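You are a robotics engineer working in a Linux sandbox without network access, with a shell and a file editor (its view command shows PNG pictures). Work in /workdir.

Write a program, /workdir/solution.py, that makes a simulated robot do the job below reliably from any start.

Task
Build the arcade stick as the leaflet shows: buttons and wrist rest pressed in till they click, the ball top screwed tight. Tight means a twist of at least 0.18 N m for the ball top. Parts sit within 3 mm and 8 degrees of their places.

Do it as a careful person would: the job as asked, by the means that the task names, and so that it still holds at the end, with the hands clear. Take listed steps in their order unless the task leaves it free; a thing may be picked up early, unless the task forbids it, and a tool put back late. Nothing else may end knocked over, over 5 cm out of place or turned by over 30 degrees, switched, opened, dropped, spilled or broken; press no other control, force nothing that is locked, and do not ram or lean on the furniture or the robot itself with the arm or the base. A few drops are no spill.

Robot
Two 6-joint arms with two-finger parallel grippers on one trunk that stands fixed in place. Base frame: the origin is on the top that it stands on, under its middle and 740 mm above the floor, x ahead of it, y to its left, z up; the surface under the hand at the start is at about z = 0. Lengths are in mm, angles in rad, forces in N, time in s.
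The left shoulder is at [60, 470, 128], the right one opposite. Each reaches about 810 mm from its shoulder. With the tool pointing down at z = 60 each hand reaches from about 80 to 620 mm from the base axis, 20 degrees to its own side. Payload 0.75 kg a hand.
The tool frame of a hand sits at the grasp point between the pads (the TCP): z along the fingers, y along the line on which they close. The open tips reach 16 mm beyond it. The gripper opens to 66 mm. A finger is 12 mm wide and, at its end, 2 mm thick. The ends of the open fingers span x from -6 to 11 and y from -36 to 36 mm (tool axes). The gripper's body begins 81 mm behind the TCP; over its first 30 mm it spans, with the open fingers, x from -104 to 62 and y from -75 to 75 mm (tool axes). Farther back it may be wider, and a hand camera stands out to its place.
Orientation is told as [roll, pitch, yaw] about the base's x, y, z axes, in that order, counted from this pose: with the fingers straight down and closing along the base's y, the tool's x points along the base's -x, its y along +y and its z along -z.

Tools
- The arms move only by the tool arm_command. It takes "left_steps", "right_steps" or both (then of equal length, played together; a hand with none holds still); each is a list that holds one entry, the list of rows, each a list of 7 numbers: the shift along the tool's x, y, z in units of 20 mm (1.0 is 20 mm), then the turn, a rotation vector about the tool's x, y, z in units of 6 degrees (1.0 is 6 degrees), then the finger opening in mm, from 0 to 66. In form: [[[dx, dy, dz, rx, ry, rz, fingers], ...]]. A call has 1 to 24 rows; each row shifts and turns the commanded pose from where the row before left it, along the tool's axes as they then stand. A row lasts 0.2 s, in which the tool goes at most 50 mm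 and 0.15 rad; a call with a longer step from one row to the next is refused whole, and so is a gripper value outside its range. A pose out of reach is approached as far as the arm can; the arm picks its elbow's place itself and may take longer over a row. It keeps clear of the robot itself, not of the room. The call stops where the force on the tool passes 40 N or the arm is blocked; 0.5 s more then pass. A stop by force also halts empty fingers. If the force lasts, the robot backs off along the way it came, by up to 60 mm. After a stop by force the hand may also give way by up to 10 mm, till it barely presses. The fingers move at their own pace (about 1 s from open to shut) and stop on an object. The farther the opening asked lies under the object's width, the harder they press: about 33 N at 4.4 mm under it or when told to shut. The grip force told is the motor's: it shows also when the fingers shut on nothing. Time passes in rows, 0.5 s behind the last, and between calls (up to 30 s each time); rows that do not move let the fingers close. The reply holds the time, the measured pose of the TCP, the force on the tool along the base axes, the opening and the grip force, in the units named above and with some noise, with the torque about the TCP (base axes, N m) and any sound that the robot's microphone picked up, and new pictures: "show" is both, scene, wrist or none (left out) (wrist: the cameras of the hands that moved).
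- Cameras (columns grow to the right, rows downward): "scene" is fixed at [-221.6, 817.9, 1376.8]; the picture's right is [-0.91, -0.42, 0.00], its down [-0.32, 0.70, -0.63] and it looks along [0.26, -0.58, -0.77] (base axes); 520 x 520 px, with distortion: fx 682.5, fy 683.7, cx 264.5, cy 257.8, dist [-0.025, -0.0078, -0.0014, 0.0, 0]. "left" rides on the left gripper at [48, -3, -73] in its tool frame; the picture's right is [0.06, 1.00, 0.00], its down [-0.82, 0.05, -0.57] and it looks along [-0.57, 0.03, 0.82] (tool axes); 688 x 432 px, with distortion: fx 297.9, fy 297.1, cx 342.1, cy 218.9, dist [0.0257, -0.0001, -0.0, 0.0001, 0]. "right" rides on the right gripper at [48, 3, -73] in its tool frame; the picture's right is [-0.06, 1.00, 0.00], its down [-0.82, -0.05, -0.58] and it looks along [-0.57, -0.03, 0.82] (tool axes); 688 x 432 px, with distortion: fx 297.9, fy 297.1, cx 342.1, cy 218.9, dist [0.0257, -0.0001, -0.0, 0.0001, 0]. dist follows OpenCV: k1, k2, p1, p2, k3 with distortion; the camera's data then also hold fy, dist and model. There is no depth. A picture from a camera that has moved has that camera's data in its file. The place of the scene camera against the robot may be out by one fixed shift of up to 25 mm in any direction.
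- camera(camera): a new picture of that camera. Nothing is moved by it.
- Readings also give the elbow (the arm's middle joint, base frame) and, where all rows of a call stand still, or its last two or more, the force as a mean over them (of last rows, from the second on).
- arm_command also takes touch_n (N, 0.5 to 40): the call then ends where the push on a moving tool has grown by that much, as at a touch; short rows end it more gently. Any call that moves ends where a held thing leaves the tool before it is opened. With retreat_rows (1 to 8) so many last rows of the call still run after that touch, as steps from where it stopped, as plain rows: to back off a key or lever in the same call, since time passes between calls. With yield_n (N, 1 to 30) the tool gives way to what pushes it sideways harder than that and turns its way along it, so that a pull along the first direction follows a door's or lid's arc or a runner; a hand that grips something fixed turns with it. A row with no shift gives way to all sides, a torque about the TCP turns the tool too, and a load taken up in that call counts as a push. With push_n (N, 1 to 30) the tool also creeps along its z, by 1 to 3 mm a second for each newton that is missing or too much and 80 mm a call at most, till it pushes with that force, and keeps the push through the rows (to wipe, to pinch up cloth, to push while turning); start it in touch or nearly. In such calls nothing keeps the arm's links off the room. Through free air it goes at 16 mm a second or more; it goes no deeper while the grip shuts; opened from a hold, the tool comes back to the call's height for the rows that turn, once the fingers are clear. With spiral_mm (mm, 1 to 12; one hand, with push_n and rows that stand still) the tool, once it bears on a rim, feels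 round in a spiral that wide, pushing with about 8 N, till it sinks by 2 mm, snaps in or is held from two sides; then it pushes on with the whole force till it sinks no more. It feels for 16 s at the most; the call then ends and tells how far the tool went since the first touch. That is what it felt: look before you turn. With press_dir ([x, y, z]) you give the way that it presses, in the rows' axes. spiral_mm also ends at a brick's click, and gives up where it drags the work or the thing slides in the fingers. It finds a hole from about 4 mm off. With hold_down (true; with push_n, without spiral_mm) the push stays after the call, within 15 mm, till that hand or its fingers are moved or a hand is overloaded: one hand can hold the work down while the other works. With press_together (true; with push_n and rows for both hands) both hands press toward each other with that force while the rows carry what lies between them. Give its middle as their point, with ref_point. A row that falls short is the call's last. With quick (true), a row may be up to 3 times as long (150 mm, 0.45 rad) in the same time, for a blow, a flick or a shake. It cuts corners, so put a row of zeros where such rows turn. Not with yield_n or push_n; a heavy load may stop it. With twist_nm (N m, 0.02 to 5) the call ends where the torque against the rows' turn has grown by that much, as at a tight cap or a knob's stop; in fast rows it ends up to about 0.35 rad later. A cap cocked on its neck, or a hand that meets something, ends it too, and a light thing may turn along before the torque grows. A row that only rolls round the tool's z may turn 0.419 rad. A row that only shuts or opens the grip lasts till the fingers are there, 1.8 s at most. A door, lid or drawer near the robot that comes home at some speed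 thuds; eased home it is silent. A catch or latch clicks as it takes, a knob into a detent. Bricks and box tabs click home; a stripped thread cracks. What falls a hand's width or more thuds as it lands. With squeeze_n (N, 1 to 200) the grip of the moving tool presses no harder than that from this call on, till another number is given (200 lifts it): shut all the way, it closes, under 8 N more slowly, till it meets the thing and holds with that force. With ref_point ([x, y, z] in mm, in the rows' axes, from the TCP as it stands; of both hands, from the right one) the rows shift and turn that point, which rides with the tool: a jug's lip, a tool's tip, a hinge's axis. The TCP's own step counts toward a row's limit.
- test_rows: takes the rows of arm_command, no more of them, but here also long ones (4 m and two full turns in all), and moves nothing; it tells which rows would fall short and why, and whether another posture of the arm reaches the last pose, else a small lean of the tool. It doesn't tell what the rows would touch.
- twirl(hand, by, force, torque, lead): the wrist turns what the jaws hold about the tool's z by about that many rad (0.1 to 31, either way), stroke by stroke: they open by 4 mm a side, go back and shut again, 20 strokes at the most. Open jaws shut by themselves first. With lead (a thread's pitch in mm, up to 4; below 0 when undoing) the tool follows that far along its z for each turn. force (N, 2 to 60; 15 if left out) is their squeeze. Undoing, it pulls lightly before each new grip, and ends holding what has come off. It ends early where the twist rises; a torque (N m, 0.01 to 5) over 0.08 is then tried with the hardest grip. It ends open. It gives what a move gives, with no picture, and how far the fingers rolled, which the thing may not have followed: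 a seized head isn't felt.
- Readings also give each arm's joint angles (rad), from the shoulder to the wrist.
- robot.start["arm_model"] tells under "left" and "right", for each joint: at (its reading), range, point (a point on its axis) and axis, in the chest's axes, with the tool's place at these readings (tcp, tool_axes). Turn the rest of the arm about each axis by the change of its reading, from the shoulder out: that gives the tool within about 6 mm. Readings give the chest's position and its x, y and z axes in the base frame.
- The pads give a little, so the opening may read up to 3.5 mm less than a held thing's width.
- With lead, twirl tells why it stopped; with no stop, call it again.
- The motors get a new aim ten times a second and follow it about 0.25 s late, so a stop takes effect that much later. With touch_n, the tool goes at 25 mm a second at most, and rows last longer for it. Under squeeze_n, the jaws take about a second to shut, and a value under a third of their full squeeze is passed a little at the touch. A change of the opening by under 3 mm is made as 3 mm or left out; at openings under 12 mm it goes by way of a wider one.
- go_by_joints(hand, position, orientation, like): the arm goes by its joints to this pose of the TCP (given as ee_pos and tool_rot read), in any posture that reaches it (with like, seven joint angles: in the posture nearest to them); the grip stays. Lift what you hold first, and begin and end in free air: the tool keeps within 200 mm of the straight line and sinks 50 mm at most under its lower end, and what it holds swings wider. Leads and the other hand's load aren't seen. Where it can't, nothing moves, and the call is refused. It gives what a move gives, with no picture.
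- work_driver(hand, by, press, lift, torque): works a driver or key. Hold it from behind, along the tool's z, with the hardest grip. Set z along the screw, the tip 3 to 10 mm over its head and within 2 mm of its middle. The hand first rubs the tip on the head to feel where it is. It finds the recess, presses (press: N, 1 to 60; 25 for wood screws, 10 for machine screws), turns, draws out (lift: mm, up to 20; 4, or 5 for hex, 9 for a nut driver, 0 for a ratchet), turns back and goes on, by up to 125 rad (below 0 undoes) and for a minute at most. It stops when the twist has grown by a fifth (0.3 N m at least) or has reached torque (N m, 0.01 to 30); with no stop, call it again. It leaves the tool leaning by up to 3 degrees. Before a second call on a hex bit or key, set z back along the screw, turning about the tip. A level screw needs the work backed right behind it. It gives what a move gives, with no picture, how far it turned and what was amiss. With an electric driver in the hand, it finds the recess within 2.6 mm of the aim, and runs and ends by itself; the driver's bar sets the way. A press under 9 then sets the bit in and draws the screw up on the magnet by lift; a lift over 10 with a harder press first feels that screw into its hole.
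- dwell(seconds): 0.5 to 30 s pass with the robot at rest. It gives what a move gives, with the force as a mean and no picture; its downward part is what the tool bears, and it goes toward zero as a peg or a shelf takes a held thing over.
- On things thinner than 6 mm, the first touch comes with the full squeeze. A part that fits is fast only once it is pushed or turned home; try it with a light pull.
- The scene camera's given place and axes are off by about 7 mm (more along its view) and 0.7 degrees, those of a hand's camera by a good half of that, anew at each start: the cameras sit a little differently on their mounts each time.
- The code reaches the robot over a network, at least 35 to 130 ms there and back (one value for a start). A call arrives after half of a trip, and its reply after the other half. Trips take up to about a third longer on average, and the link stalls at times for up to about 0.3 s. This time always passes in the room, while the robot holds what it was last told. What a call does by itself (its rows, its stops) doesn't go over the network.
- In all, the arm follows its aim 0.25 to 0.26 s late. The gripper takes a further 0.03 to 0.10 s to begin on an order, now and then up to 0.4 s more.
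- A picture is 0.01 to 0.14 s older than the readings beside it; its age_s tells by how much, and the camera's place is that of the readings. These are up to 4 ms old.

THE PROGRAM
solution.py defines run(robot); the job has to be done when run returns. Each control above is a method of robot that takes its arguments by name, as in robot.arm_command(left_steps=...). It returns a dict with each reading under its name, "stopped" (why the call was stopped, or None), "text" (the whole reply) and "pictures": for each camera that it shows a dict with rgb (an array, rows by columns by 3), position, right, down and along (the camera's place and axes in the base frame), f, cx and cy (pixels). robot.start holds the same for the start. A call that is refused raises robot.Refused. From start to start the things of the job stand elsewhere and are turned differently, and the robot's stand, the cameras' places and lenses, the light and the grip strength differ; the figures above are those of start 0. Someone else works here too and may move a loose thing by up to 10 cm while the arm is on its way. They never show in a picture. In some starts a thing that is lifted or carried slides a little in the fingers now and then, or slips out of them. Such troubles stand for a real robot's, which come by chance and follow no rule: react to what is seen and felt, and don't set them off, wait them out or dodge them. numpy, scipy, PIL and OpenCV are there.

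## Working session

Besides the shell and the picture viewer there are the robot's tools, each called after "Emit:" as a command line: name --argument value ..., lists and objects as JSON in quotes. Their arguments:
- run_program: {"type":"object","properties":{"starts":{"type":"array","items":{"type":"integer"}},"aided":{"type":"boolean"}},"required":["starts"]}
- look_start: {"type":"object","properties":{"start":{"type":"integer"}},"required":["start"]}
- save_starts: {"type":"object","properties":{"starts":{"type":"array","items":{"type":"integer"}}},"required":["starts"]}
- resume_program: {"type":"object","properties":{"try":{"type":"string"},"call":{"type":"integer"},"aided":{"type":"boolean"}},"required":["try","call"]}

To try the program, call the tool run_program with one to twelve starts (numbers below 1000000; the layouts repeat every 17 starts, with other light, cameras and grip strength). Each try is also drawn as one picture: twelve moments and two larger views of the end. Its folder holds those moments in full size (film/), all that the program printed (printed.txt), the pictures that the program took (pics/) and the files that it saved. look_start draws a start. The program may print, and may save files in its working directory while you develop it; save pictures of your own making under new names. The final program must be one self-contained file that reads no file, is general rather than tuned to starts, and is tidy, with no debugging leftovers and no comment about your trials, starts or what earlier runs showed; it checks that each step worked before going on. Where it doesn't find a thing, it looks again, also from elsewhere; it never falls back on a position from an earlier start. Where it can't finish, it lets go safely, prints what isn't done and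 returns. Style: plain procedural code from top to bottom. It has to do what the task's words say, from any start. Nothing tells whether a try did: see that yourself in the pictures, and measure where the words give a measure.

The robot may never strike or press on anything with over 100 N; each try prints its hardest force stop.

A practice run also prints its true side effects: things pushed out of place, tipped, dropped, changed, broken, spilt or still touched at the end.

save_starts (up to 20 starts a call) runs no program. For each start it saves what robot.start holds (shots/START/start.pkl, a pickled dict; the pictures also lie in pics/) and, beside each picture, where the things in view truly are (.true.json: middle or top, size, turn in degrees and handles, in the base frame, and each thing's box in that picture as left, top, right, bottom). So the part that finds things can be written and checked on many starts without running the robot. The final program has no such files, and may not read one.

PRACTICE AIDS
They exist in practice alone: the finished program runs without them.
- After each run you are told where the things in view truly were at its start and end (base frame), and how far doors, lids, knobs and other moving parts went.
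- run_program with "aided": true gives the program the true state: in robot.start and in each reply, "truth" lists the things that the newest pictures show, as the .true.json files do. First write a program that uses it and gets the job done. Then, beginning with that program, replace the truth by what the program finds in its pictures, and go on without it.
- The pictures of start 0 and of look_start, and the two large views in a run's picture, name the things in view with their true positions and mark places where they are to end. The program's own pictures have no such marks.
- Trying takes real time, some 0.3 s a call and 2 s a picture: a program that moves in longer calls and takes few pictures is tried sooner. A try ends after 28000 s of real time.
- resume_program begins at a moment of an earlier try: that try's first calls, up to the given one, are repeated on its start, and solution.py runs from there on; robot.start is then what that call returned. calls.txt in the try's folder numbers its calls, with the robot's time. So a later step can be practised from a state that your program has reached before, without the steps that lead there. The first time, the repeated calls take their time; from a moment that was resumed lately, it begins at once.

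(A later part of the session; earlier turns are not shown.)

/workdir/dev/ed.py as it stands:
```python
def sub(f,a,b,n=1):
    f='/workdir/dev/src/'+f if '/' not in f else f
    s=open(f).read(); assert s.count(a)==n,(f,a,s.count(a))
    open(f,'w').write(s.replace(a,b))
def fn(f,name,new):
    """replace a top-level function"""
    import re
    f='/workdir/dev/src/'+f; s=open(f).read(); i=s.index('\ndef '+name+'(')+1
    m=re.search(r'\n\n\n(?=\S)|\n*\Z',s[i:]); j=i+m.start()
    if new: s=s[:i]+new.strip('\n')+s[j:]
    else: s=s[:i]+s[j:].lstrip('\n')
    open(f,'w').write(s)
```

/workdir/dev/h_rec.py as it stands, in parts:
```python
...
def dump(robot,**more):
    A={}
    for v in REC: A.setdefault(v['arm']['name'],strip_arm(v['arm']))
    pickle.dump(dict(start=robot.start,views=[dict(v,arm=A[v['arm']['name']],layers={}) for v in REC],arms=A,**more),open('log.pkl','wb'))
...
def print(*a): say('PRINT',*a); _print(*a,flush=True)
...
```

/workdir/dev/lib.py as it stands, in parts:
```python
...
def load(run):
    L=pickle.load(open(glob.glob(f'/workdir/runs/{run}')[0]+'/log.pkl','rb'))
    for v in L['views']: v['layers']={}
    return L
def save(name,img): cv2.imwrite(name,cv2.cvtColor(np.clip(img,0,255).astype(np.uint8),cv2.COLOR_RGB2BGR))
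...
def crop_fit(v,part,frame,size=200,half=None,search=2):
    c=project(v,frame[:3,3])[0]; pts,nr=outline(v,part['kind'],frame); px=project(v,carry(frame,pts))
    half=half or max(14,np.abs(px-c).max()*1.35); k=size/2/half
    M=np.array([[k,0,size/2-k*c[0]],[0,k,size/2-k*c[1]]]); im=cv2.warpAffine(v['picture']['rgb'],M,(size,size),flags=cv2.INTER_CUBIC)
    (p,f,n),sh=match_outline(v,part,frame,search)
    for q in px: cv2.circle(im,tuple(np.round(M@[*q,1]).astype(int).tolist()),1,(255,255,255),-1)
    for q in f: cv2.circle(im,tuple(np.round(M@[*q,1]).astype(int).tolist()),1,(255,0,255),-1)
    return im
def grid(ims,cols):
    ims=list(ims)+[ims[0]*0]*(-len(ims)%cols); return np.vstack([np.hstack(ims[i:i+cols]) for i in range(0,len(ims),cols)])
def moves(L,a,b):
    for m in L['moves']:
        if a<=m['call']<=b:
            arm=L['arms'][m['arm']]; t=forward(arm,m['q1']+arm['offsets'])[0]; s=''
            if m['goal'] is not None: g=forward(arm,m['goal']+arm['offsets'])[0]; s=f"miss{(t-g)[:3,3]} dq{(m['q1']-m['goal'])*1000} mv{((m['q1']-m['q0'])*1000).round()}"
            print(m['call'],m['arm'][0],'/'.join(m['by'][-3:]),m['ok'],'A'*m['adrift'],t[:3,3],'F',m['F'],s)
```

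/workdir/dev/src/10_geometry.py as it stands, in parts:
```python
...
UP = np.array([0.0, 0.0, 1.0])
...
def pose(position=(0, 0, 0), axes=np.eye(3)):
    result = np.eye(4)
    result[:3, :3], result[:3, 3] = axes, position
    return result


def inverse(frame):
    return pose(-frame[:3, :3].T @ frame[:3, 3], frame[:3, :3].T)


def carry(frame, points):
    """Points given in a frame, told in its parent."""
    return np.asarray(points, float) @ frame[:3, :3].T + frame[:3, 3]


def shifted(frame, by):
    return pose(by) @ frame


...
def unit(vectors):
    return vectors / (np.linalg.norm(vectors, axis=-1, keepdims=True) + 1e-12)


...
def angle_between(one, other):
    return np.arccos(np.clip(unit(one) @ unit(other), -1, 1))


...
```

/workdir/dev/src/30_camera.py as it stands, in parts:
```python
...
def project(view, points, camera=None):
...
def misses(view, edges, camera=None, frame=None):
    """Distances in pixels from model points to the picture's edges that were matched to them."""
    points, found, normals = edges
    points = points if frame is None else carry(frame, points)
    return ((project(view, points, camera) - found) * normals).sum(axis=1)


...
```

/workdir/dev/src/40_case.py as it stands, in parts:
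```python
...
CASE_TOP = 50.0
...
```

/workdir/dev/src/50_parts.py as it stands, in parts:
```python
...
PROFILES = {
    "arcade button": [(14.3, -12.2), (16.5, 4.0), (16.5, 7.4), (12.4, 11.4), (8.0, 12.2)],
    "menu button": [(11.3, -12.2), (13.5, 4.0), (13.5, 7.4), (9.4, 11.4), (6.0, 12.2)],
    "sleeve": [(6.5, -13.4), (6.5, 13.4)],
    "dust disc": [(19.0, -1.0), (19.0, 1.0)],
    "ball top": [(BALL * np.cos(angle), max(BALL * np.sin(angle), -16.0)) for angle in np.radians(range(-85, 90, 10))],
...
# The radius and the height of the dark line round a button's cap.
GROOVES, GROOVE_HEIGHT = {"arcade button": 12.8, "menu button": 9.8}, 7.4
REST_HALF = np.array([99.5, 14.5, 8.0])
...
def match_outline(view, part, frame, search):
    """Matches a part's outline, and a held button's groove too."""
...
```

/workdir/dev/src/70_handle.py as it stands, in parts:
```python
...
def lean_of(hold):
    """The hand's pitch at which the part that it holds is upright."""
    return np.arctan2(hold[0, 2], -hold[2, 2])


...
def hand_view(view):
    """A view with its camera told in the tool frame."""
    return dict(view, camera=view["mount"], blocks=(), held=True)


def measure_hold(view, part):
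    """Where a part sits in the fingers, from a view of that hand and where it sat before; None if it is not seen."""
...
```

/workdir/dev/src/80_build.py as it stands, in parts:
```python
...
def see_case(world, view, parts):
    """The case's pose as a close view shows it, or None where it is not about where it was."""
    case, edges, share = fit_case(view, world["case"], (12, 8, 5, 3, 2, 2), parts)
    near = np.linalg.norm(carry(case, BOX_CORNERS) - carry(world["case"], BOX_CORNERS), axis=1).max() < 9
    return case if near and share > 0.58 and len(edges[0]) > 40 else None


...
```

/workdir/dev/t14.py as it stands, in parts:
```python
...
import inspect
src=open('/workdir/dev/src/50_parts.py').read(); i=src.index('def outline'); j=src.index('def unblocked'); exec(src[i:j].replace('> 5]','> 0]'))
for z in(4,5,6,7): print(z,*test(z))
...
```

```bash
cd /workdir; sed -n 54,96p runs/036_start135/trace.txt | cut -c1-180; cat > /tmp/t.py <<'E'
exec(open('dev/lib.py').read())
L=load('036_start135')
moves(L,226,252)
for v in L['views'][32:45]: print(v['n'],v['call'],[(t['centre'],t['tilt']) for t in v['truth'] if 'button' in t['name'] and np.hypot(t['centre'][0]-312,t['centre'][1]+248)<20])
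E
python3 /tmp/t.py | cut -c1-120
```

```text
 197/v30 see_case [ 0.5  0.6 -0.3] [-0.1  0.2 -0.1]
 197/v30 is_seated True
   ! 206 arm_command heard: snap
 207/v30 press True
 207/v30 make_fast True
== 4 red arcade button call 207 t347 [344.  124.1  12.2]z[0.0, 0.0, 1.0]
 207/v30 plan_grasp right [  0. -26.  60.] 53.00
 211/v31 look_closely [346.1 124.3  11.7]z[0.0, 0.0, 1.0]
 216/v31 pick True w31.7 [ 5.5  0.  14.5]z[-0.43, -0.0, -0.9]
 220/v32 measure_hold [ 3.5 -0.1 16.5]z[-0.44, -0.0, -0.9]
 220/v32 see_case [0.5 0.5 0.3] [-0.1  0.1  0. ]
 230/v32 lower False [ 0.5  2.1 13.5  0.4 -0.1 -0.3] F[-0.7 -0.2  8.8]
   ! 231 arm_command stopped in row 2 (right hand): it sank and bears again, or is held from two sides; the commanded pose is now the measured one
 231/v32 feel_for_seat [ 315.7 -244.9   70.9] F[1.  1.9 9.3] w31.7 the right tool went since the first touch: [1.4, 3.6, -5.1] stopped in row 2 (right hand): it sank and bears agai
 234/v32 install True
 236/v33 see_case [ 0.6  0.5 -0.2] [-0.1  0.1 -0.1]
 236/v33 is_seated True
   ! 250 arm_command stopped in row 2 (right hand): the force on the tool passed its limit at 42 N (the readings are from after the stop); the commanded pose is now the me
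 252/v33 press False
 254/v34 see_case [0.8 0.4 0. ] [ 0.   0.2 -0. ]
 254/v34 is_seated False
 256/v35 see_case [ 0.5  0.  -0. ] [0.1 0.3 0. ]
 256/v35 is_seated False
 258/v36 see_case [0.8 0.7 0.1] [-0.   0.  -0.1]
 258/v36 is_seated False
 258/v36 make_fast False
 262/v38 follow_case True
 262/v38 search [ 316.7 -245.2   54.2]z[0.0, 0.0, 1.0]
 262/v38 plan_grasp right [ 0.  0. 75.] 52.98
 266/v40 look_closely None
 266/v40 pick False w65.9 None
 270/v42 follow_case True
 270/v42 search [ 316.8 -244.8   54. ]z[0.0, 0.0, 1.0]
 270/v42 plan_grasp right [  0.   0. -90.] 53.00
 273/v43 look_closely [ 317.4 -243.3   54.2]z[0.0, 0.0, 1.0]
 278/v43 pick True w31.3 [ 3.   0.  14.3]z[0.0, -0.0, -1.0]
 282/v44 measure_hold None
 282/v44 install False
 283/v45 measure_hold None
 283/v45 plan_setting [141.    0.1  26.8]z[-0.0, -0.0, -1.0]
 289/v45 lower False [ 0.1 -0.5  3.2  0.  -0.   0.1] F[ 1.4 -1.1 13.2]
 292/v45 plan_grasp right [ 0.  0. 15.] 52.97
 294/v46 look_closely [144.5  -2.6  12.3]z[0.0, 0.0, 1.0]
226 r insert/settle/move True  [ 313.8 -250.7   83.3] F [ 3.   1.5 -0.2] miss[-0.2 -0.   0.3] dq[  3.8  -1.5  -1.1 -10.4
227 r g/lower/move True  [ 312.8 -250.5   79.9] F [ 0.9 -0.4  2.3] miss[-1.2  0.2 -0.6] dq[ 5.9 -2.4  4.2 -7.  -5.8  6.5
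228 r g/lower/move True  [ 313.7 -251.5   78.7] F [ 0.2 -0.4  2.1] miss[-0.3 -0.8  0.2] dq[-4.3 -2.1  2.5  6.4  2.  -5.9
229 r g/lower/move True  [ 313.7 -250.4   77.6] F [-0.6 -1.6  8.3] miss[-0.3  0.3  1. ] dq[ 1.3 -3.3  0.2 -0.9  0.7  1.5
230 r g/lower/move True  [ 314.4 -248.5   76.3] F [-0.7 -0.2  8.8] miss[0.5 2.1 1.6] dq[ 3.9 -1.4 -2.5  5.4 -3.   5.8] m
231 r g/feel_for_seat/push_along False  [ 315.7 -244.9   70.9] F [1.  1.9 9.3] 
232 r install/insert/set_grip True A [ 316.  -245.2   70.8] F [0.5 0.2 0.4] 
233 r insert/withdraw/move True A [ 318.8 -245.2  112.9] F [-0.1  0.2 -2.4] miss[ 2.8 -0.1  3.9] dq[-3.7 -3.9 -9.  -3.9 
235 r g/make_fast/set_grip True  [ 318.6 -245.9  112.9] F [-0.9 -0.7 -0. ] 
237 r g/press/set_grip True  [ 319.6 -246.   113. ] F [-0.6 -0.8  0.2] 
238 r g/press/move True  [ 315.2 -250.6   98.2] F [-0.5  0.1  2.2] miss[1.4 0.3 0.5] dq[-1.3  4.4 -7.5 -3.5  5.3 -0.6] m
239 r press/settle/move True  [ 315.7 -251.4   90.1] F [ 0.1 -2.4  5.1] miss[ 2.  -0.5  0.4] dq[-1.7  1.9 -4.1 -6.6 -1.3
240 r press/settle/move True  [ 315.8 -251.5   90.1] F [ 2.1 -1.2  4. ] miss[ 2.  -0.6  0.4] dq[-5.2  2.6 -3.9  1.1  0.9
241 r press/settle/move True  [ 315.7 -251.6   90. ] F [4.7 0.4 6.9] miss[ 2.  -0.7  0.3] dq[ -7.1   1.7  -1.2   8.   -1
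242 r press/settle/move True  [ 315.6 -251.9   89.7] F [ 1.9 -1.4  5. ] miss[ 1.8 -1.  -0. ] dq[-5.5  1.7 -1.3  1.2 -1.6
243 r press/settle/move True  [ 315.5 -251.9   89.7] F [ 2.8 -1.1  3.5] miss[ 1.7 -1.  -0. ] dq[-4.9  1.7 -1.6 -0.4 -1.1
244 r press/settle/move True  [ 313.3 -251.8   89.3] F [ 0.7 -3.1  4. ] miss[-0.5 -0.9 -0.4] dq[ -3.8   1.7  -1.9  -0.  
245 r g/press/move True  [ 314.4 -251.8   88.8] F [-5.2 -8.5 16.1] miss[ 0.7 -0.9  3.1] dq[-5.2 -7.  -4.  -1.6  9.9  0.2
246 r g/press/move True  [ 315.8 -252.1   89.1] F [-4.8 -8.5 17.7] miss[ 2.  -1.2  5. ] dq[ -7.  -10.8  -6.9  -5.9  11. 
247 r g/press/move True  [ 316.3 -252.2   89.1] F [ -8.3 -11.4  24.2] miss[ 2.5 -1.3  6.6] dq[ -8.8 -14.2  -8.8  -5.6  1
248 r g/press/move True  [ 316.7 -252.4   89.1] F [ -9.7 -13.7  28.1] miss[ 3.  -1.5  8.2] dq[-10.  -18.1 -10.5  -7.4  1
249 r g/press/move True  [ 317.1 -252.3   89.1] F [-13.1 -16.2  32.5] miss[ 3.3 -1.5  9.8] dq[-11.8 -21.9 -11.5  -5.4  1
250 r g/press/move False  [ 318.6 -253.5   89.6] F [-1.5 -0.2  1.9] miss[ 4.8 -2.6 12. ] dq[-18.8 -26.7 -13.3  -2.6  22.
251 r press/withdraw/move True A [ 320.2 -252.   127.8] F [ 0.9  0.  -3.3] miss[1.7 1.4 3.2] dq[ 5.  -2.3 -8.7 -9.4 -0.3
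32 220 [([307.0, -254.0, 77.0], 0)]
33 236 [([309.0, -250.0, 56.0], 22)]
34 254 [([310.0, -251.0, 56.0], 22)]
35 256 [([310.0, -251.0, 56.0], 22)]
36 258 [([310.0, -251.0, 56.0], 22)]
37 260 [([310.0, -251.0, 56.0], 22)]
38 262 [([310.0, -251.0, 56.0], 22)]
39 264 [([310.0, -251.0, 56.0], 22)]
40 266 [([310.0, -251.0, 56.0], 22)]
41 268 [([310.0, -251.0, 56.0], 22)]
42 270 [([310.0, -251.0, 56.0], 22)]
43 273 [([310.0, -251.0, 56.0], 22)]
44 282 [([308.0, -252.0, 79.0], 19)]
```

```bash
cd /workdir; grep -n "== 8" -A32 runs/036_start131/trace.txt | cut -c1-180; tail -3 runs/036_start131/trace.txt;  ls runs/036_start131/pics | tail -8; grep "== 10" -A14 runs/036_start130/trace.txt | cut -c1-150
```

```text
117:== 8 wrist rest call 341 t607 [ 433.5 -153.9    8. ]z[0.0, 0.0, 1.0]
118- 341/v44 plan_grasp right [ 0.  0. 75.] 49.00
119- 345/v46 look_closely None
120- 345/v46 pick False w65.5 None
121- 349/v48 follow_case False
122- 349/v48 search [355.7 -93.4   8. ]z[0.0, 0.0, 1.0]
123- 349/v48 plan_grasp right [   0.    0. -105.] 38.00
124- 352/v49 look_closely [355.5 -92.8   8. ]z[0.0, 0.0, 1.0]
125- 362/v49 pick False w37.7 None
126- 362/v49 plan_grasp right [ 0. -9. 75.] 38.00
127- 362/v49 travel FAILED right [354.1 -98.1  66.3]z[0.04, 0.14, -0.99]
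128- 362/v49 travel FAILED right [ 346.3 -126.8   61.8]z[0.04, 0.14, -0.99]
129- 362/v49 look_closely None
130- 362/v49 pick False w37.7 None
131- 368/v51 follow_case True
132- 368/v51 search [355.6 -92.3   8. ]z[0.0, 0.0, 1.0]
133- 368/v51 plan_grasp right [   0.    9. -105.] 38.00
134- 368/v51 travel FAILED right [ 352.7 -103.4   65.4]z[0.04, 0.14, -0.99]
135- 371/v52 look_closely [355.6 -92.1   8. ]z[0.0, 0.0, 1.0]
136- 375/v52 pick False w37.7 None
137- 375/v52 plan_grasp right [ 0.  0. 75.] 38.00
 371/v52 look_closely [355.6 -92.1   8. ]z[0.0, 0.0, 1.0]
 375/v52 pick False w37.7 None
 375/v52 plan_grasp right [ 0.  0. 75.] 38.00
397_right.json
397_right.png
412_right.json
412_right.png
414_right.json
414_right.png
417_right.json
417_right.png
== 10 dust disc call 413 t756 [ 302.7 -346.6   28.9]z[0.0, 0.0, 1.0]
 413/v50 plan_grasp right [ 0.  0. 30.] 58.00
 415/v51 look_closely [ 303.  -346.7   28.2]z[0.0, 0.0, 1.0]
 420/v51 pick True w34.6 [1.9 0.  9.3]z[0.0, 0.0, -1.0]
 424/v52 measure_hold [1.9 0.1 9. ]z[0.01, 0.0, -1.0]
 424/v52 see_case [0.4 0.3 0.1] [ 0.1  0.1 -0. ]
 443/v52 lower True [-0.1  1.1  8.   0.1  0.1 -0.1] F[0.6 0.5 1.1]
 445/v52 install True
 447/v53 see_case [ 0.5  0.2 -0.1] [ 0.1  0.  -0.1]
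 447/v53 is_seated True
 447/v53 make_fast True
== 11 ball top call 447 t808 [ 136.7 -213.5   15.4]z[0.0, 0.0, 1.0]
 447/v53 plan_grasp right [ 0.  0. 75.] 54.82
 450/v54 find_hole 0.00 None
 450/v54 look_closely [ 136.5 -212.1   15.8]z[0.0, 0.0, 1.0]
```

```bash
cd /workdir; cat > dev/t20.py <<'E'
exec(open('/workdir/dev/lib.py').read())
rows=[]
for d in sorted(sum([glob.glob(f'runs/{p}*/log.pkl') for p in sys.argv[1:]],[])):
    r=d.split('/')[1]; L=load(r); V=L['views']
    for v in V:
        if v['by']!='line_up' or not v['truth']: continue
        i=[k for k,p in enumerate(v['parts']) if p['hold'] is not None][0]; part=v['parts'][i]
        if part['kind']=='wrist rest': continue
        hold=measure_hold(v,part)
        if hold is None: continue
        part['hold']=hold; case=see_case(dict(case=v['case']),v,v['parts'])
        if case is None: continue
        key={'arcade button':'arcade button','menu button':'menu button','sleeve':'sleeve','dust disc':'disc','ball top':'ball'}[part['kind']]
        est=v['tool']@hold; seat=carry(case,part['seat'])
        T=[t for t in v['truth'] if key in t['name'] and np.linalg.norm(t['centre']-est[:3,3])<16]
        later=[t for w in V[v['n']+1:v['n']+6] if w['parts'][i]['hold'] is None for t in w['truth'] if key in t['name'] and np.linalg.norm(t['centre']-seat)<14 and t['tilt']<3]
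        if not T or not later: continue
        e=(est[:3,3]-seat)-(np.array(T[0]['centre'])-later[0]['centre'])
        x=unit(v['tool'][:3,0]*(1,1,0)); y=np.cross(x,UP)
        rows.append((r,i,part['kind'],np.degrees(lean_of(hold)),e@x,e@y,e[2],T[0]['tilt'],hold[0,3],hold[2,3],np.degrees(angle_between(est[:3,2],UP))))
        v['layers']={}
pickle.dump(rows,open('/tmp/rows.pkl','wb'))
np.set_printoptions(precision=2)
for kind in ('menu button','arcade button','sleeve','dust disc','ball top'):
    for lo,hi in((-40,-12),(-12,12),(12,40)):
        a=np.array([r[3:] for r in rows if r[2]==kind and lo<=r[3]<hi])
        if len(a): print(kind,lo,hi,len(a),'mean',a.mean(0),'sd',a.std(0)[1:4])
E
python3 dev/t20.py 028 031 036
```

```text
menu button -40 -12 16 mean [-20.78  -2.03   0.01  -0.12   0.38   3.23  16.23   0.57] sd [0.76 0.48 0.74]
menu button -12 12 9 mean [-2.44 -0.67  0.1   0.07  0.22  2.15 14.81  0.57] sd [0.9  0.27 0.88]
menu button 12 40 1 mean [26.25  0.06  0.34  0.56  1.    0.37 13.68  0.4 ] sd [0. 0. 0.]
arcade button -40 -12 13 mean [-18.46  -1.4   -0.07   0.19   0.23   3.92  16.73   0.77] sd [0.7  0.52 0.94]
arcade button -12 12 52 mean [-0.74 -0.52  0.07  0.32  0.25  2.05 15.61  0.49] sd [0.58 0.45 0.45]
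arcade button 12 40 8 mean [21.28  0.16 -0.05  0.86  0.38  1.81 14.85  0.88] sd [0.23 0.51 0.16]
sleeve -12 12 8 mean [ 0.72  0.01  0.03 -0.64  0.38  2.54 16.56  0.63] sd [0.68 0.64 0.6 ]
dust disc -12 12 7 mean [ 1.91  0.47 -0.26  0.01  0.    3.13 10.94  0.64] sd [0.69 0.83 0.36]
ball top -12 12 6 mean [ 0.14 -0.37  0.4   4.67  0.67  0.04  5.3   0.33] sd [0.5  0.59 0.47]
```

```bash
cd /workdir; cat > /tmp/t.py <<'E'
exec(open('dev/lib.py').read())
ims=[]
for r,ns in(('036_start135',(32,)),('031_start103',(34,)),('031_start107',(43,)),('036_start133',(25,)),('036_start132',(39,)),('031_start102',(24,27,30))):
    L=load(r)
    for v in L['views']:
        if v['by']!='line_up' or min(abs(v['n']-n) for n in ns)>1 or len(ims)>=6: continue
        part=[p for p in v['parts'] if p['hold'] is not None][0]; h=measure_hold(v,part)
        print(r,v['n'],part['name'],part['hold'][:3,3],h[:3,3],np.degrees(lean_of(h)).round())
        ims.append(crop_fit(hand_view(v),part,h,440,72)); break
save('/tmp/a.png',np.clip(grid(ims,3)*1.3,0,255))
E
python3 /tmp/t.py
```

```text
036_start135 32 red arcade button [ 5.5  0.  14.5] [ 3.5 -0.1 16.5] -26.0
031_start103 34 red arcade button [ 5.7  0.  13.1] [ 4.1 -0.1 14.4] -26.0
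031_start107 43 yellow arcade button [ 6.5  0.  16.3] [ 5.  -0.  18.6] -18.0
036_start133 25 green menu button [ 3.4  0.  14.4] [ 1.3 -0.2 18.2] -17.0
036_start132 39 red arcade button [ 1.4  0.  14.2] [-0.3 -0.  16.2] 0.0
031_start102 26 blue arcade button [ 3.1  0.  15.1] [ 2.6 -0.  14.7] 0.0
```

View /tmp/a.png

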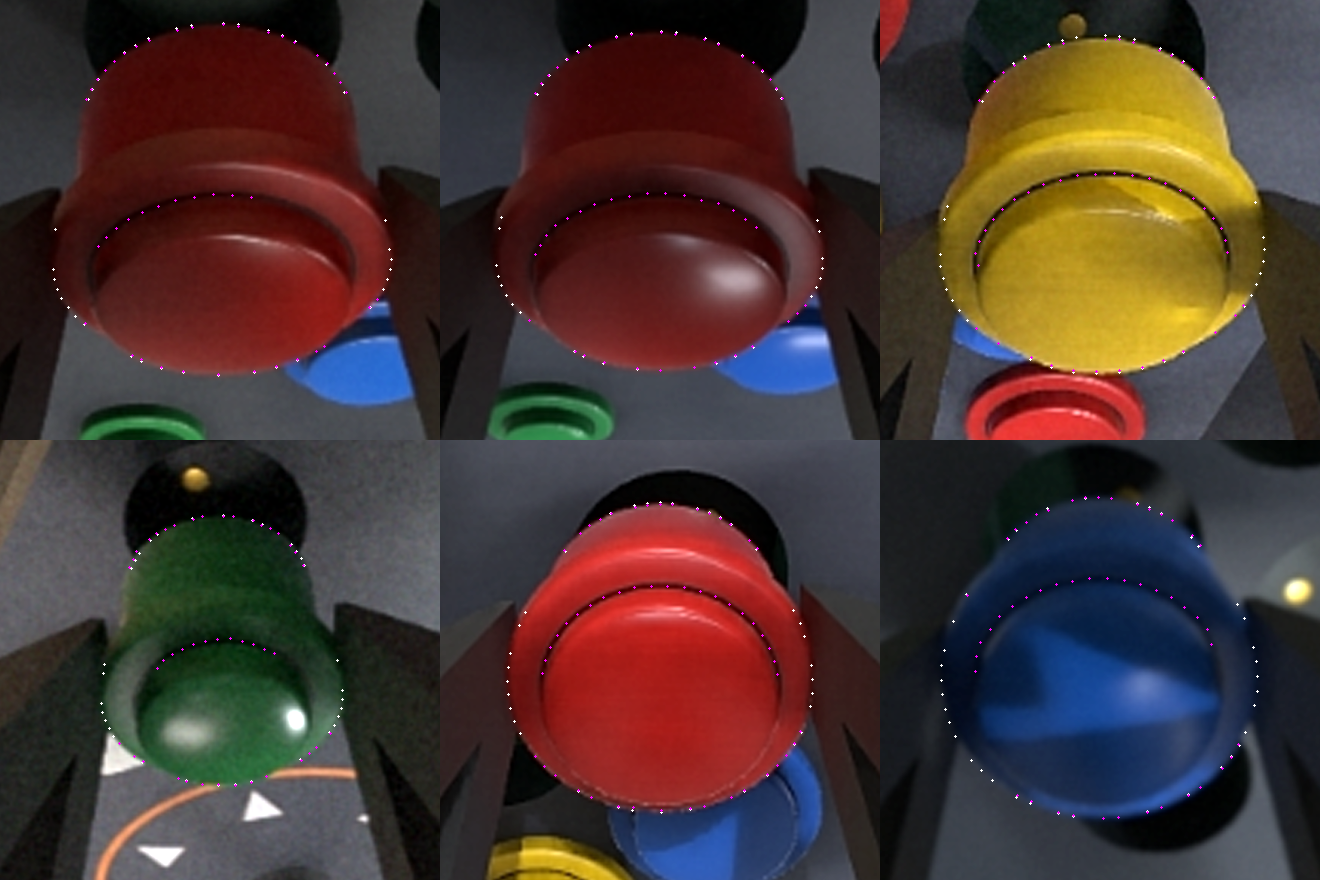

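```bash
cd /workdir; cat > dev/t21.py <<'E'
# collect held views with true hold -> /workdir/dev/held.pkl
exec(open('/workdir/dev/lib.py').read())
rows=[]
for d in sorted(sum([glob.glob(f'runs/{p}*/log.pkl') for p in sys.argv[1:]],[])):
    r=d.split('/')[1]; L=load(r); V=L['views']
    for v in V:
        if v['by']!='line_up' or not v['truth']: continue
        i=[k for k,p in enumerate(v['parts']) if p['hold'] is not None][0]; part=v['parts'][i]
        if part['kind']=='wrist rest': continue
        hold=measure_hold(v,part)
        if hold is None: continue
        case=see_case(dict(case=v['case']),v,[dict(p,hold=hold) if p is part else p for p in v['parts']])
        if case is None: continue
        key={'arcade button':'arcade button','menu button':'menu button','sleeve':'sleeve','dust disc':'disc','ball top':'ball'}[part['kind']]
        est=v['tool']@hold; seat=carry(case,part['seat'])
        T=[t for t in v['truth'] if key in t['name'] and np.linalg.norm(t['centre']-est[:3,3])<16]
        later=[t for w in V[v['n']+1:v['n']+6] if w['parts'][i]['hold'] is None for t in w['truth'] if key in t['name'] and np.linalg.norm(t['centre']-seat)<14 and t['tilt']<3]
        if not T or not later: continue
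        ts=np.array(later[0]['centre']); ts[2]=CASE_TOP+part['seat'][2]
        true=carry(inverse(v['tool']),seat+np.array(T[0]['centre'])-ts)
        rows.append(dict(run=r,view={k:x for k,x in v.items() if k not in('parts','truth','layers')},part=part,true=true,tilt=T[0]['tilt']))
        v['layers']={}
pickle.dump(rows,open('/workdir/dev/held.pkl','wb')); print(len(rows))
E
python3 dev/t21.py 024 028 031 034 036
cat > /tmp/t.py <<'E'
exec(open('dev/lib.py').read())
np.set_printoptions(precision=2)
R=pickle.load(open('dev/held.pkl','rb'))
for kind in GROOVES:
    rings=PROFILES[kind]+[(GROOVES[kind],GROOVE_HEIGHT)]; A=[];b=[];G=[]
    for r in R:
        if r['part']['kind']!=kind or r['tilt']>1: continue
        v=hand_view(dict(r['view'],layers={})); h=measure_hold(v,r['part'])
        (p,f,n),_=match_outline(v,r['part'],h,2.5); keep=np.abs(misses(v,(p,f,n),frame=h))<1.3; p,f,n=p[keep],f[keep],n[keep]
        ray=unit(h[:3,3]-v['mount'][:3,3]); fr=pose(h[:3,3]+ray*((r['true']-h[:3,3])@ray),r['part']['hold'][:3,:3])
        e=misses(v,(p,f,n),frame=fr); ring=np.argmin([np.hypot(np.hypot(*p[:,:2].T)-a,p[:,2]-z) for a,z in rings],axis=0)
        J=np.zeros((len(p),12)); rad=unit(p*(1,1,0))
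        J[np.arange(len(p)),2*ring]=(misses(v,(p+0.1*rad,f,n),frame=fr)-e)/0.1; J[np.arange(len(p)),2*ring+1]=(misses(v,(p+0.1*UP,f,n),frame=fr)-e)/0.1
        N=np.column_stack([(misses(v,(p,f,n),frame=shifted(fr,0.1*w))-e)/0.1 for w in(np.cross(ray,[0,1,0]),np.array([0,1.,0]))])
        P=np.eye(len(p))-N@np.linalg.pinv(N); A.append(P@J); b.append(P@e); G.append(ring)
    A=np.vstack(A); b=np.concatenate(b); G=np.concatenate(G)
    x=np.linalg.solve(A.T@A+np.eye(12)*30,-A.T@b)
    print(kind,np.bincount(G),b.std(),(b+A@x).std()); print(np.array(rings)+x.reshape(-1,2))
E
python3 /tmp/t.py
```

```text
146
arcade button [1094  140 1221  115    0 1775] 0.5738107807512122 0.41672134245875836
[[ 14.44 -11.39]
 [ 16.59   4.09]
 [ 16.58   6.71]
 [ 12.1   11.05]
 [  8.    12.2 ]
 [ 12.82   7.64]]
menu button [449   4 234 133   0 615] 0.6857641803494596 0.4401029599462164
[[ 11.35 -11.45]
 [ 13.46   4.  ]
 [ 13.52   6.75]
 [  9.09  11.12]
 [  6.    12.2 ]
 [  9.74   7.54]]
```

```bash
cd /workdir; cat > dev/t22.py <<'E'
exec(open('/workdir/dev/lib.py').read())
np.set_printoptions(precision=2)
R=pickle.load(open('/workdir/dev/held.pkl','rb'))
def report(kinds,f=None):
  for kind in kinds:
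    a=[]
    for r in R:
        if r['part']['kind']!=kind or r['tilt']>1: continue
        v=dict(r['view'],layers={}); h=(f or measure_hold)(v,r['part'])
        if h is None: print('none',r['run']); continue
        T=v['tool'][:3,:3]; e=T@(h[:3,3]-r['true']); x=unit(T[:,0]*(1,1,0)); y=np.cross(x,UP); p=T@(r['part']['hold'][:3,3]-r['true'])
        tilt=np.degrees(lean_of(h)-lean_of(r['part']['hold']))
        a.append((np.degrees(lean_of(h)),e@x,e@y,e[2],tilt,p@x,p[2]))
    a=np.array(a)
    for lo,hi in((-40,-12),(-12,12),(12,40)):
        s=a[(a[:,0]>=lo)&(a[:,0]<hi)]
        if len(s): print(kind,len(s),'lean %.0f'%s[:,0].mean(),'xyz,tilt',s[:,1:5].mean(0),'sd',s[:,1:5].std(0),'prior xz',s[:,5:].mean(0),s[:,5:].std(0))
E
cp dev/src/50_parts.py /tmp/50_old.py
python3 -c "
exec(open('dev/t22.py').read()); report(list(PROFILES))"
python3 - <<'E'
exec(open('/workdir/dev/ed.py').read())
sub('50_parts.py','[(14.3, -12.2), (16.5, 4.0), (16.5, 7.4), (12.4, 11.4), (8.0, 12.2)]','[(11.0, -12.2), (14.4, -11.4), (16.5, 4.0), (16.5, 6.7), (12.1, 11.1), (6.0, 12.2)]')
sub('50_parts.py','[(11.3, -12.2), (13.5, 4.0), (13.5, 7.4), (9.4, 11.4), (6.0, 12.2)]','[(8.0, -12.2), (11.4, -11.4), (13.5, 4.0), (13.5, 6.7), (9.1, 11.1), (4.0, 12.2)]')
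sub('50_parts.py','"menu button": 9.8}, 7.4','"menu button": 9.8}, 7.6')
E
echo; python3 -c "
exec(open('dev/t22.py').read()); report(list(GROOVES))"
```

```text
arcade button 15 lean -19 xyz,tilt [-1.35 -0.02 -0.79 -0.48] sd [0.69 0.53 0.89 0.63] prior xz [0.4  0.34] [0.8  2.24]
arcade button 60 lean -1 xyz,tilt [-0.54  0.04 -0.69 -0.29] sd [0.53 0.46 0.45 0.47] prior xz [ 0.33 -0.06] [0.7  0.93]
arcade button 10 lean 22 xyz,tilt [ 0.02 -0.12 -0.17 -0.26] sd [0.35 0.53 0.22 0.93] prior xz [-0.39 -0.59] [1.18 0.54]
menu button 19 lean -20 xyz,tilt [-1.9  -0.01 -1.09 -0.39] sd [0.79 0.47 0.69 0.39] prior xz [-0.06 -0.26] [1.27 0.94]
menu button 10 lean -2 xyz,tilt [-0.69  0.15 -0.96 -0.46] sd [0.85 0.3  0.84 0.44] prior xz [ 0.25 -0.33] [0.82 0.8 ]
menu button 1 lean 26 xyz,tilt [ 0.06  0.34 -0.44  0.15] sd [0. 0. 0. 0.] prior xz [-0.18  1.99] [0. 0.]
sleeve 11 lean 1 xyz,tilt [-0.3   0.01 -0.55 -0.72] sd [0.92 0.56 0.92 0.87] prior xz [-0.05 -0.42] [1.07 0.73]
dust disc 10 lean 1 xyz,tilt [ 0.42 -0.2   0.07  0.39] sd [0.62 0.8  0.37 0.87] prior xz [ 0.45 -0.06] [0.85 0.38]
ball top 8 lean 0 xyz,tilt [-0.26  0.7  -0.58  0.  ] sd [0.5  1.06 0.62 0.  ] prior xz [0.14 0.23] [1.1  1.14]

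arcade button 15 lean -19 xyz,tilt [-0.31 -0.    0.26 -0.14] sd [0.45 0.52 0.44 0.38] prior xz [0.4  0.34] [0.8  2.24]
arcade button 60 lean -0 xyz,tilt [-0.11  0.06  0.36 -0.03] sd [0.5  0.46 0.37 0.46] prior xz [ 0.33 -0.06] [0.7  0.93]
arcade button 10 lean 22 xyz,tilt [-0.   -0.12  0.42 -0.23] sd [0.34 0.52 0.24 0.89] prior xz [-0.39 -0.59] [1.18 0.54]
menu button 19 lean -20 xyz,tilt [-0.51  0.03  0.24  0.09] sd [0.56 0.48 0.45 0.4 ] prior xz [-0.06 -0.26] [1.27 0.94]
menu button 10 lean -2 xyz,tilt [-0.15  0.18  0.15 -0.14] sd [0.73 0.32 0.65 0.43] prior xz [ 0.25 -0.33] [0.82 0.8 ]
menu button 1 lean 26 xyz,tilt [0.04 0.32 0.04 0.18] sd [0. 0. 0. 0.] prior xz [-0.18  1.99] [0. 0.]
```

```bash
cd /workdir; cat > /tmp/t.py <<'E'
exec(open('dev/lib.py').read())
L=load('036_start121')
moves(L,415,428)
ims=[]
for n in (50,51,52):
    v=L['views'][n]; print(n,[(t['name'],t['centre'],t['tilt']) for t in v['truth'] if 'disc' in t['name'] or 'sleeve' in t['name']])
    c=project(v,[334,-86,85])[0]; k=2.5 if n==50 else 5
    M=np.array([[k,0,200-k*c[0]],[0,k,200-k*c[1]]]); ims.append(cv2.warpAffine(v['picture']['rgb'],M,(400,400),flags=cv2.INTER_CUBIC))
save('/tmp/a.png',grid(ims,3))
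E
python3 /tmp/t.py | cut -c1-150
```

```text
415 r g/lower/move True  [335.6 -87.9  97.7] F [-0.5 -0.5  0.3] miss[-1.3 -2.9 -3. ] dq[-0.9 -0.9 11.8 -1.1 -0.7  3.7] mv[-0.  1. 17. -2. -3.  5.]
416 r g/lower/move True  [336.8 -86.6  97.2] F [-1.4 -3.1 -0.3] miss[-0.1 -1.6 -1.1] dq[-1.  -2.7  8.  -1.9 -4.1 -1.4] mv[ -0.   0.   1.  -1. -10.  -5
417 r g/lower/move True  [337.6 -84.1  96. ] F [-2.1 -3.1 -0.2] miss[0.7 0.9 0. ] dq[-1.2  0.  -0.1  2.9 -5.7 -1.2] mv[-0.  5. -3.  5. -8.  0.]
418 r g/lower/move True  [335.9 -86.   91.1] F [-0.8  0.1  1.2] miss[-1.  -1.  -2.5] dq[ 0.5  1.   6.9 -0.  -3.   1.4] mv[ 2.  3. 12. -3. -4.  3.]
419 r g/lower/move True  [337.5 -86.3  90.1] F [-0.7  0.1 -0.1] miss[ 0.6 -1.3 -1.1] dq[-1.7 -1.   5.7 -2.  -4.3 -0.5] mv[-2.  0.  3. -2. -8. -2.]
420 r g/lower/move True  [337.5 -85.7  89.6] F [-0.4 -1.5  0.9] miss[ 0.6 -0.7  0.7] dq[-2.5 -3.   2.6  1.7 -2.  -2.4] mv[-1.  0.  1.  4. -4. -2.]
421 r g/lower/move True  [337.3 -84.9  86.6] F [-2.  -3.1  2. ] miss[0.4 0.1 0. ] dq[ 0.8  1.4 -2.5 -3.1  1.5  3.1] mv[ 3.  7. -1. -5. -3.  6.]
422 r g/lower/move True  [337.6 -84.4  84.8] F [1.2 2.8 7.9] miss[0.7 0.6 0.6] dq[ 0.6  1.5 -4.4 -2.3  1.4 -4.4] mv[-0.  2.  2.  1. -7. -8.]
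423 r g/lower/move True  [337.4 -84.9  83.8] F [1.3 2.1 9. ] miss[0.5 0.1 1.9] dq[ 0.3 -1.8 -3.7 -2.4  3.8  2.3] mv[-0. -1.  5. -0. -4.  7.]
424 r g/feel_for_seat/push_along False  [336.7 -88.4  78.7] F [1.2 1.4 7.2] 
425 r insert/withdraw/move False A [335.9 -86.8 130.2] F [ 0.5 -0.1 -1.6] miss[-0.9  1.6 -0.5] dq[  4.   -8.5  15.3  -1.1 -23.1   1.9] mv[  4. -51. -9
427 r g/travel/move True  [319.7 -88.4 136. ] F [-3.9 -5.3 -1. ] miss[ 0.9 -0.4 -0.9] dq[-1.5 -4.2  9.  -2.5 -9.8 -9.3] mv[ -49.  337. -517.  199.  63
50 [('lever sleeve', [333.0, -84.0, 63.0], 0), ('dust disc', [334.0, -84.0, 103.0], 0)]
51 [('lever sleeve', [333.0, -84.0, 67.0], 2), ('dust disc', [335.0, -86.0, 81.0], 58)]
52 [('lever sleeve', [333.0, -84.0, 67.0], 2), ('dust disc', [335.0, -86.0, 81.0], 58)]
```

View /tmp/a.png

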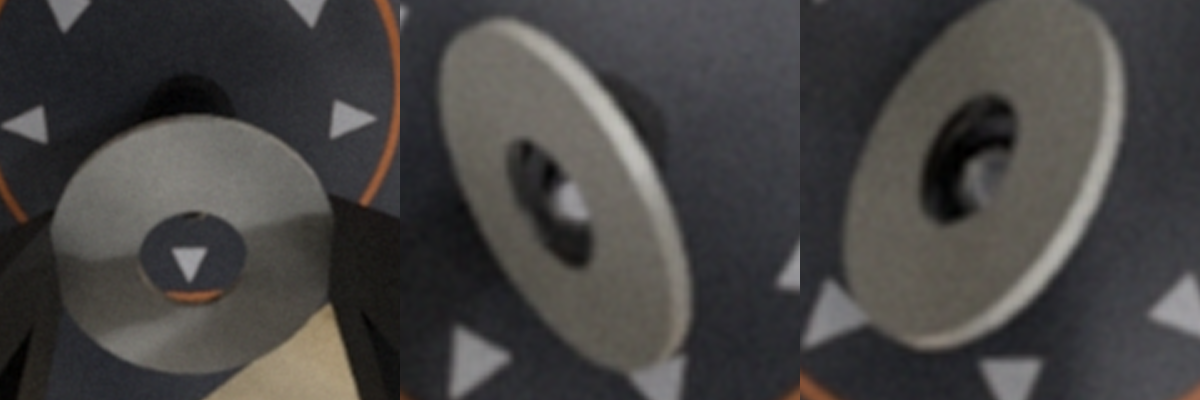

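```bash
cd /workdir; wc -l dev/src/*.py; ls dev runs | head -120
```

```text
    98 dev/src/10_geometry.py
   227 dev/src/20_arm.py
   162 dev/src/30_camera.py
   172 dev/src/40_case.py
   394 dev/src/50_parts.py
   136 dev/src/55_room.py
   201 dev/src/60_survey.py
   269 dev/src/70_handle.py
    57 dev/src/75_ball.py
   178 dev/src/80_build.py
    86 dev/src/85_screw.py
    95 dev/src/90_run.py
  2075 total
dev:
base.py
build.sh
cal1.py
cal2.py
cal3.py
cal4.py
cal5.py
cal6.py
cal7.py
cal8.py
ed.py
h_rec.py
h_survey.py
h_x.py
h_y.py
held.pkl
lib.py
mont.py
plain_035.py
res.sh
sol_024.py
src
sum.sh
t1.py
t10.py
t11.py
t12.py
t13.py
t14.py
t15.py
t16.py
t17.py
t18.py
t19.py
t2.py
t20.py
t21.py
t22.py
t3.py
t4.py
t5.py
t6.py
t7.py
t8.py
t9.py
t_find.py

runs:
002_start1
003_start3
005_start9
006_start1
006_start12
007_start1
008_start1
009_start0
010_start0
010_start4
011_start0
011_start4
012_start1
012_start12
012_start13
012_start14
012_start2
012_start3
012_start5
012_start7
012_start8
012_start9
013_start3
014_start3
015_start1
016_start1
017_start1
018_start3
019_start3
020_start3
021_start3
022_start3
023_start3
024_start2
024_start7
025_start3
026_start3
027_start3
028_start5
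028_start8
029_start8
030_start8
031_start102
031_start103
031_start106
031_start107
031_start108
031_start111
032_start107
033_start103
034_start108
035_start112
035_start123
036_start120
036_start121
036_start122
036_start124
036_start126
036_start127
036_start130
036_start131
036_start132
036_start133
036_start134
036_start135
```

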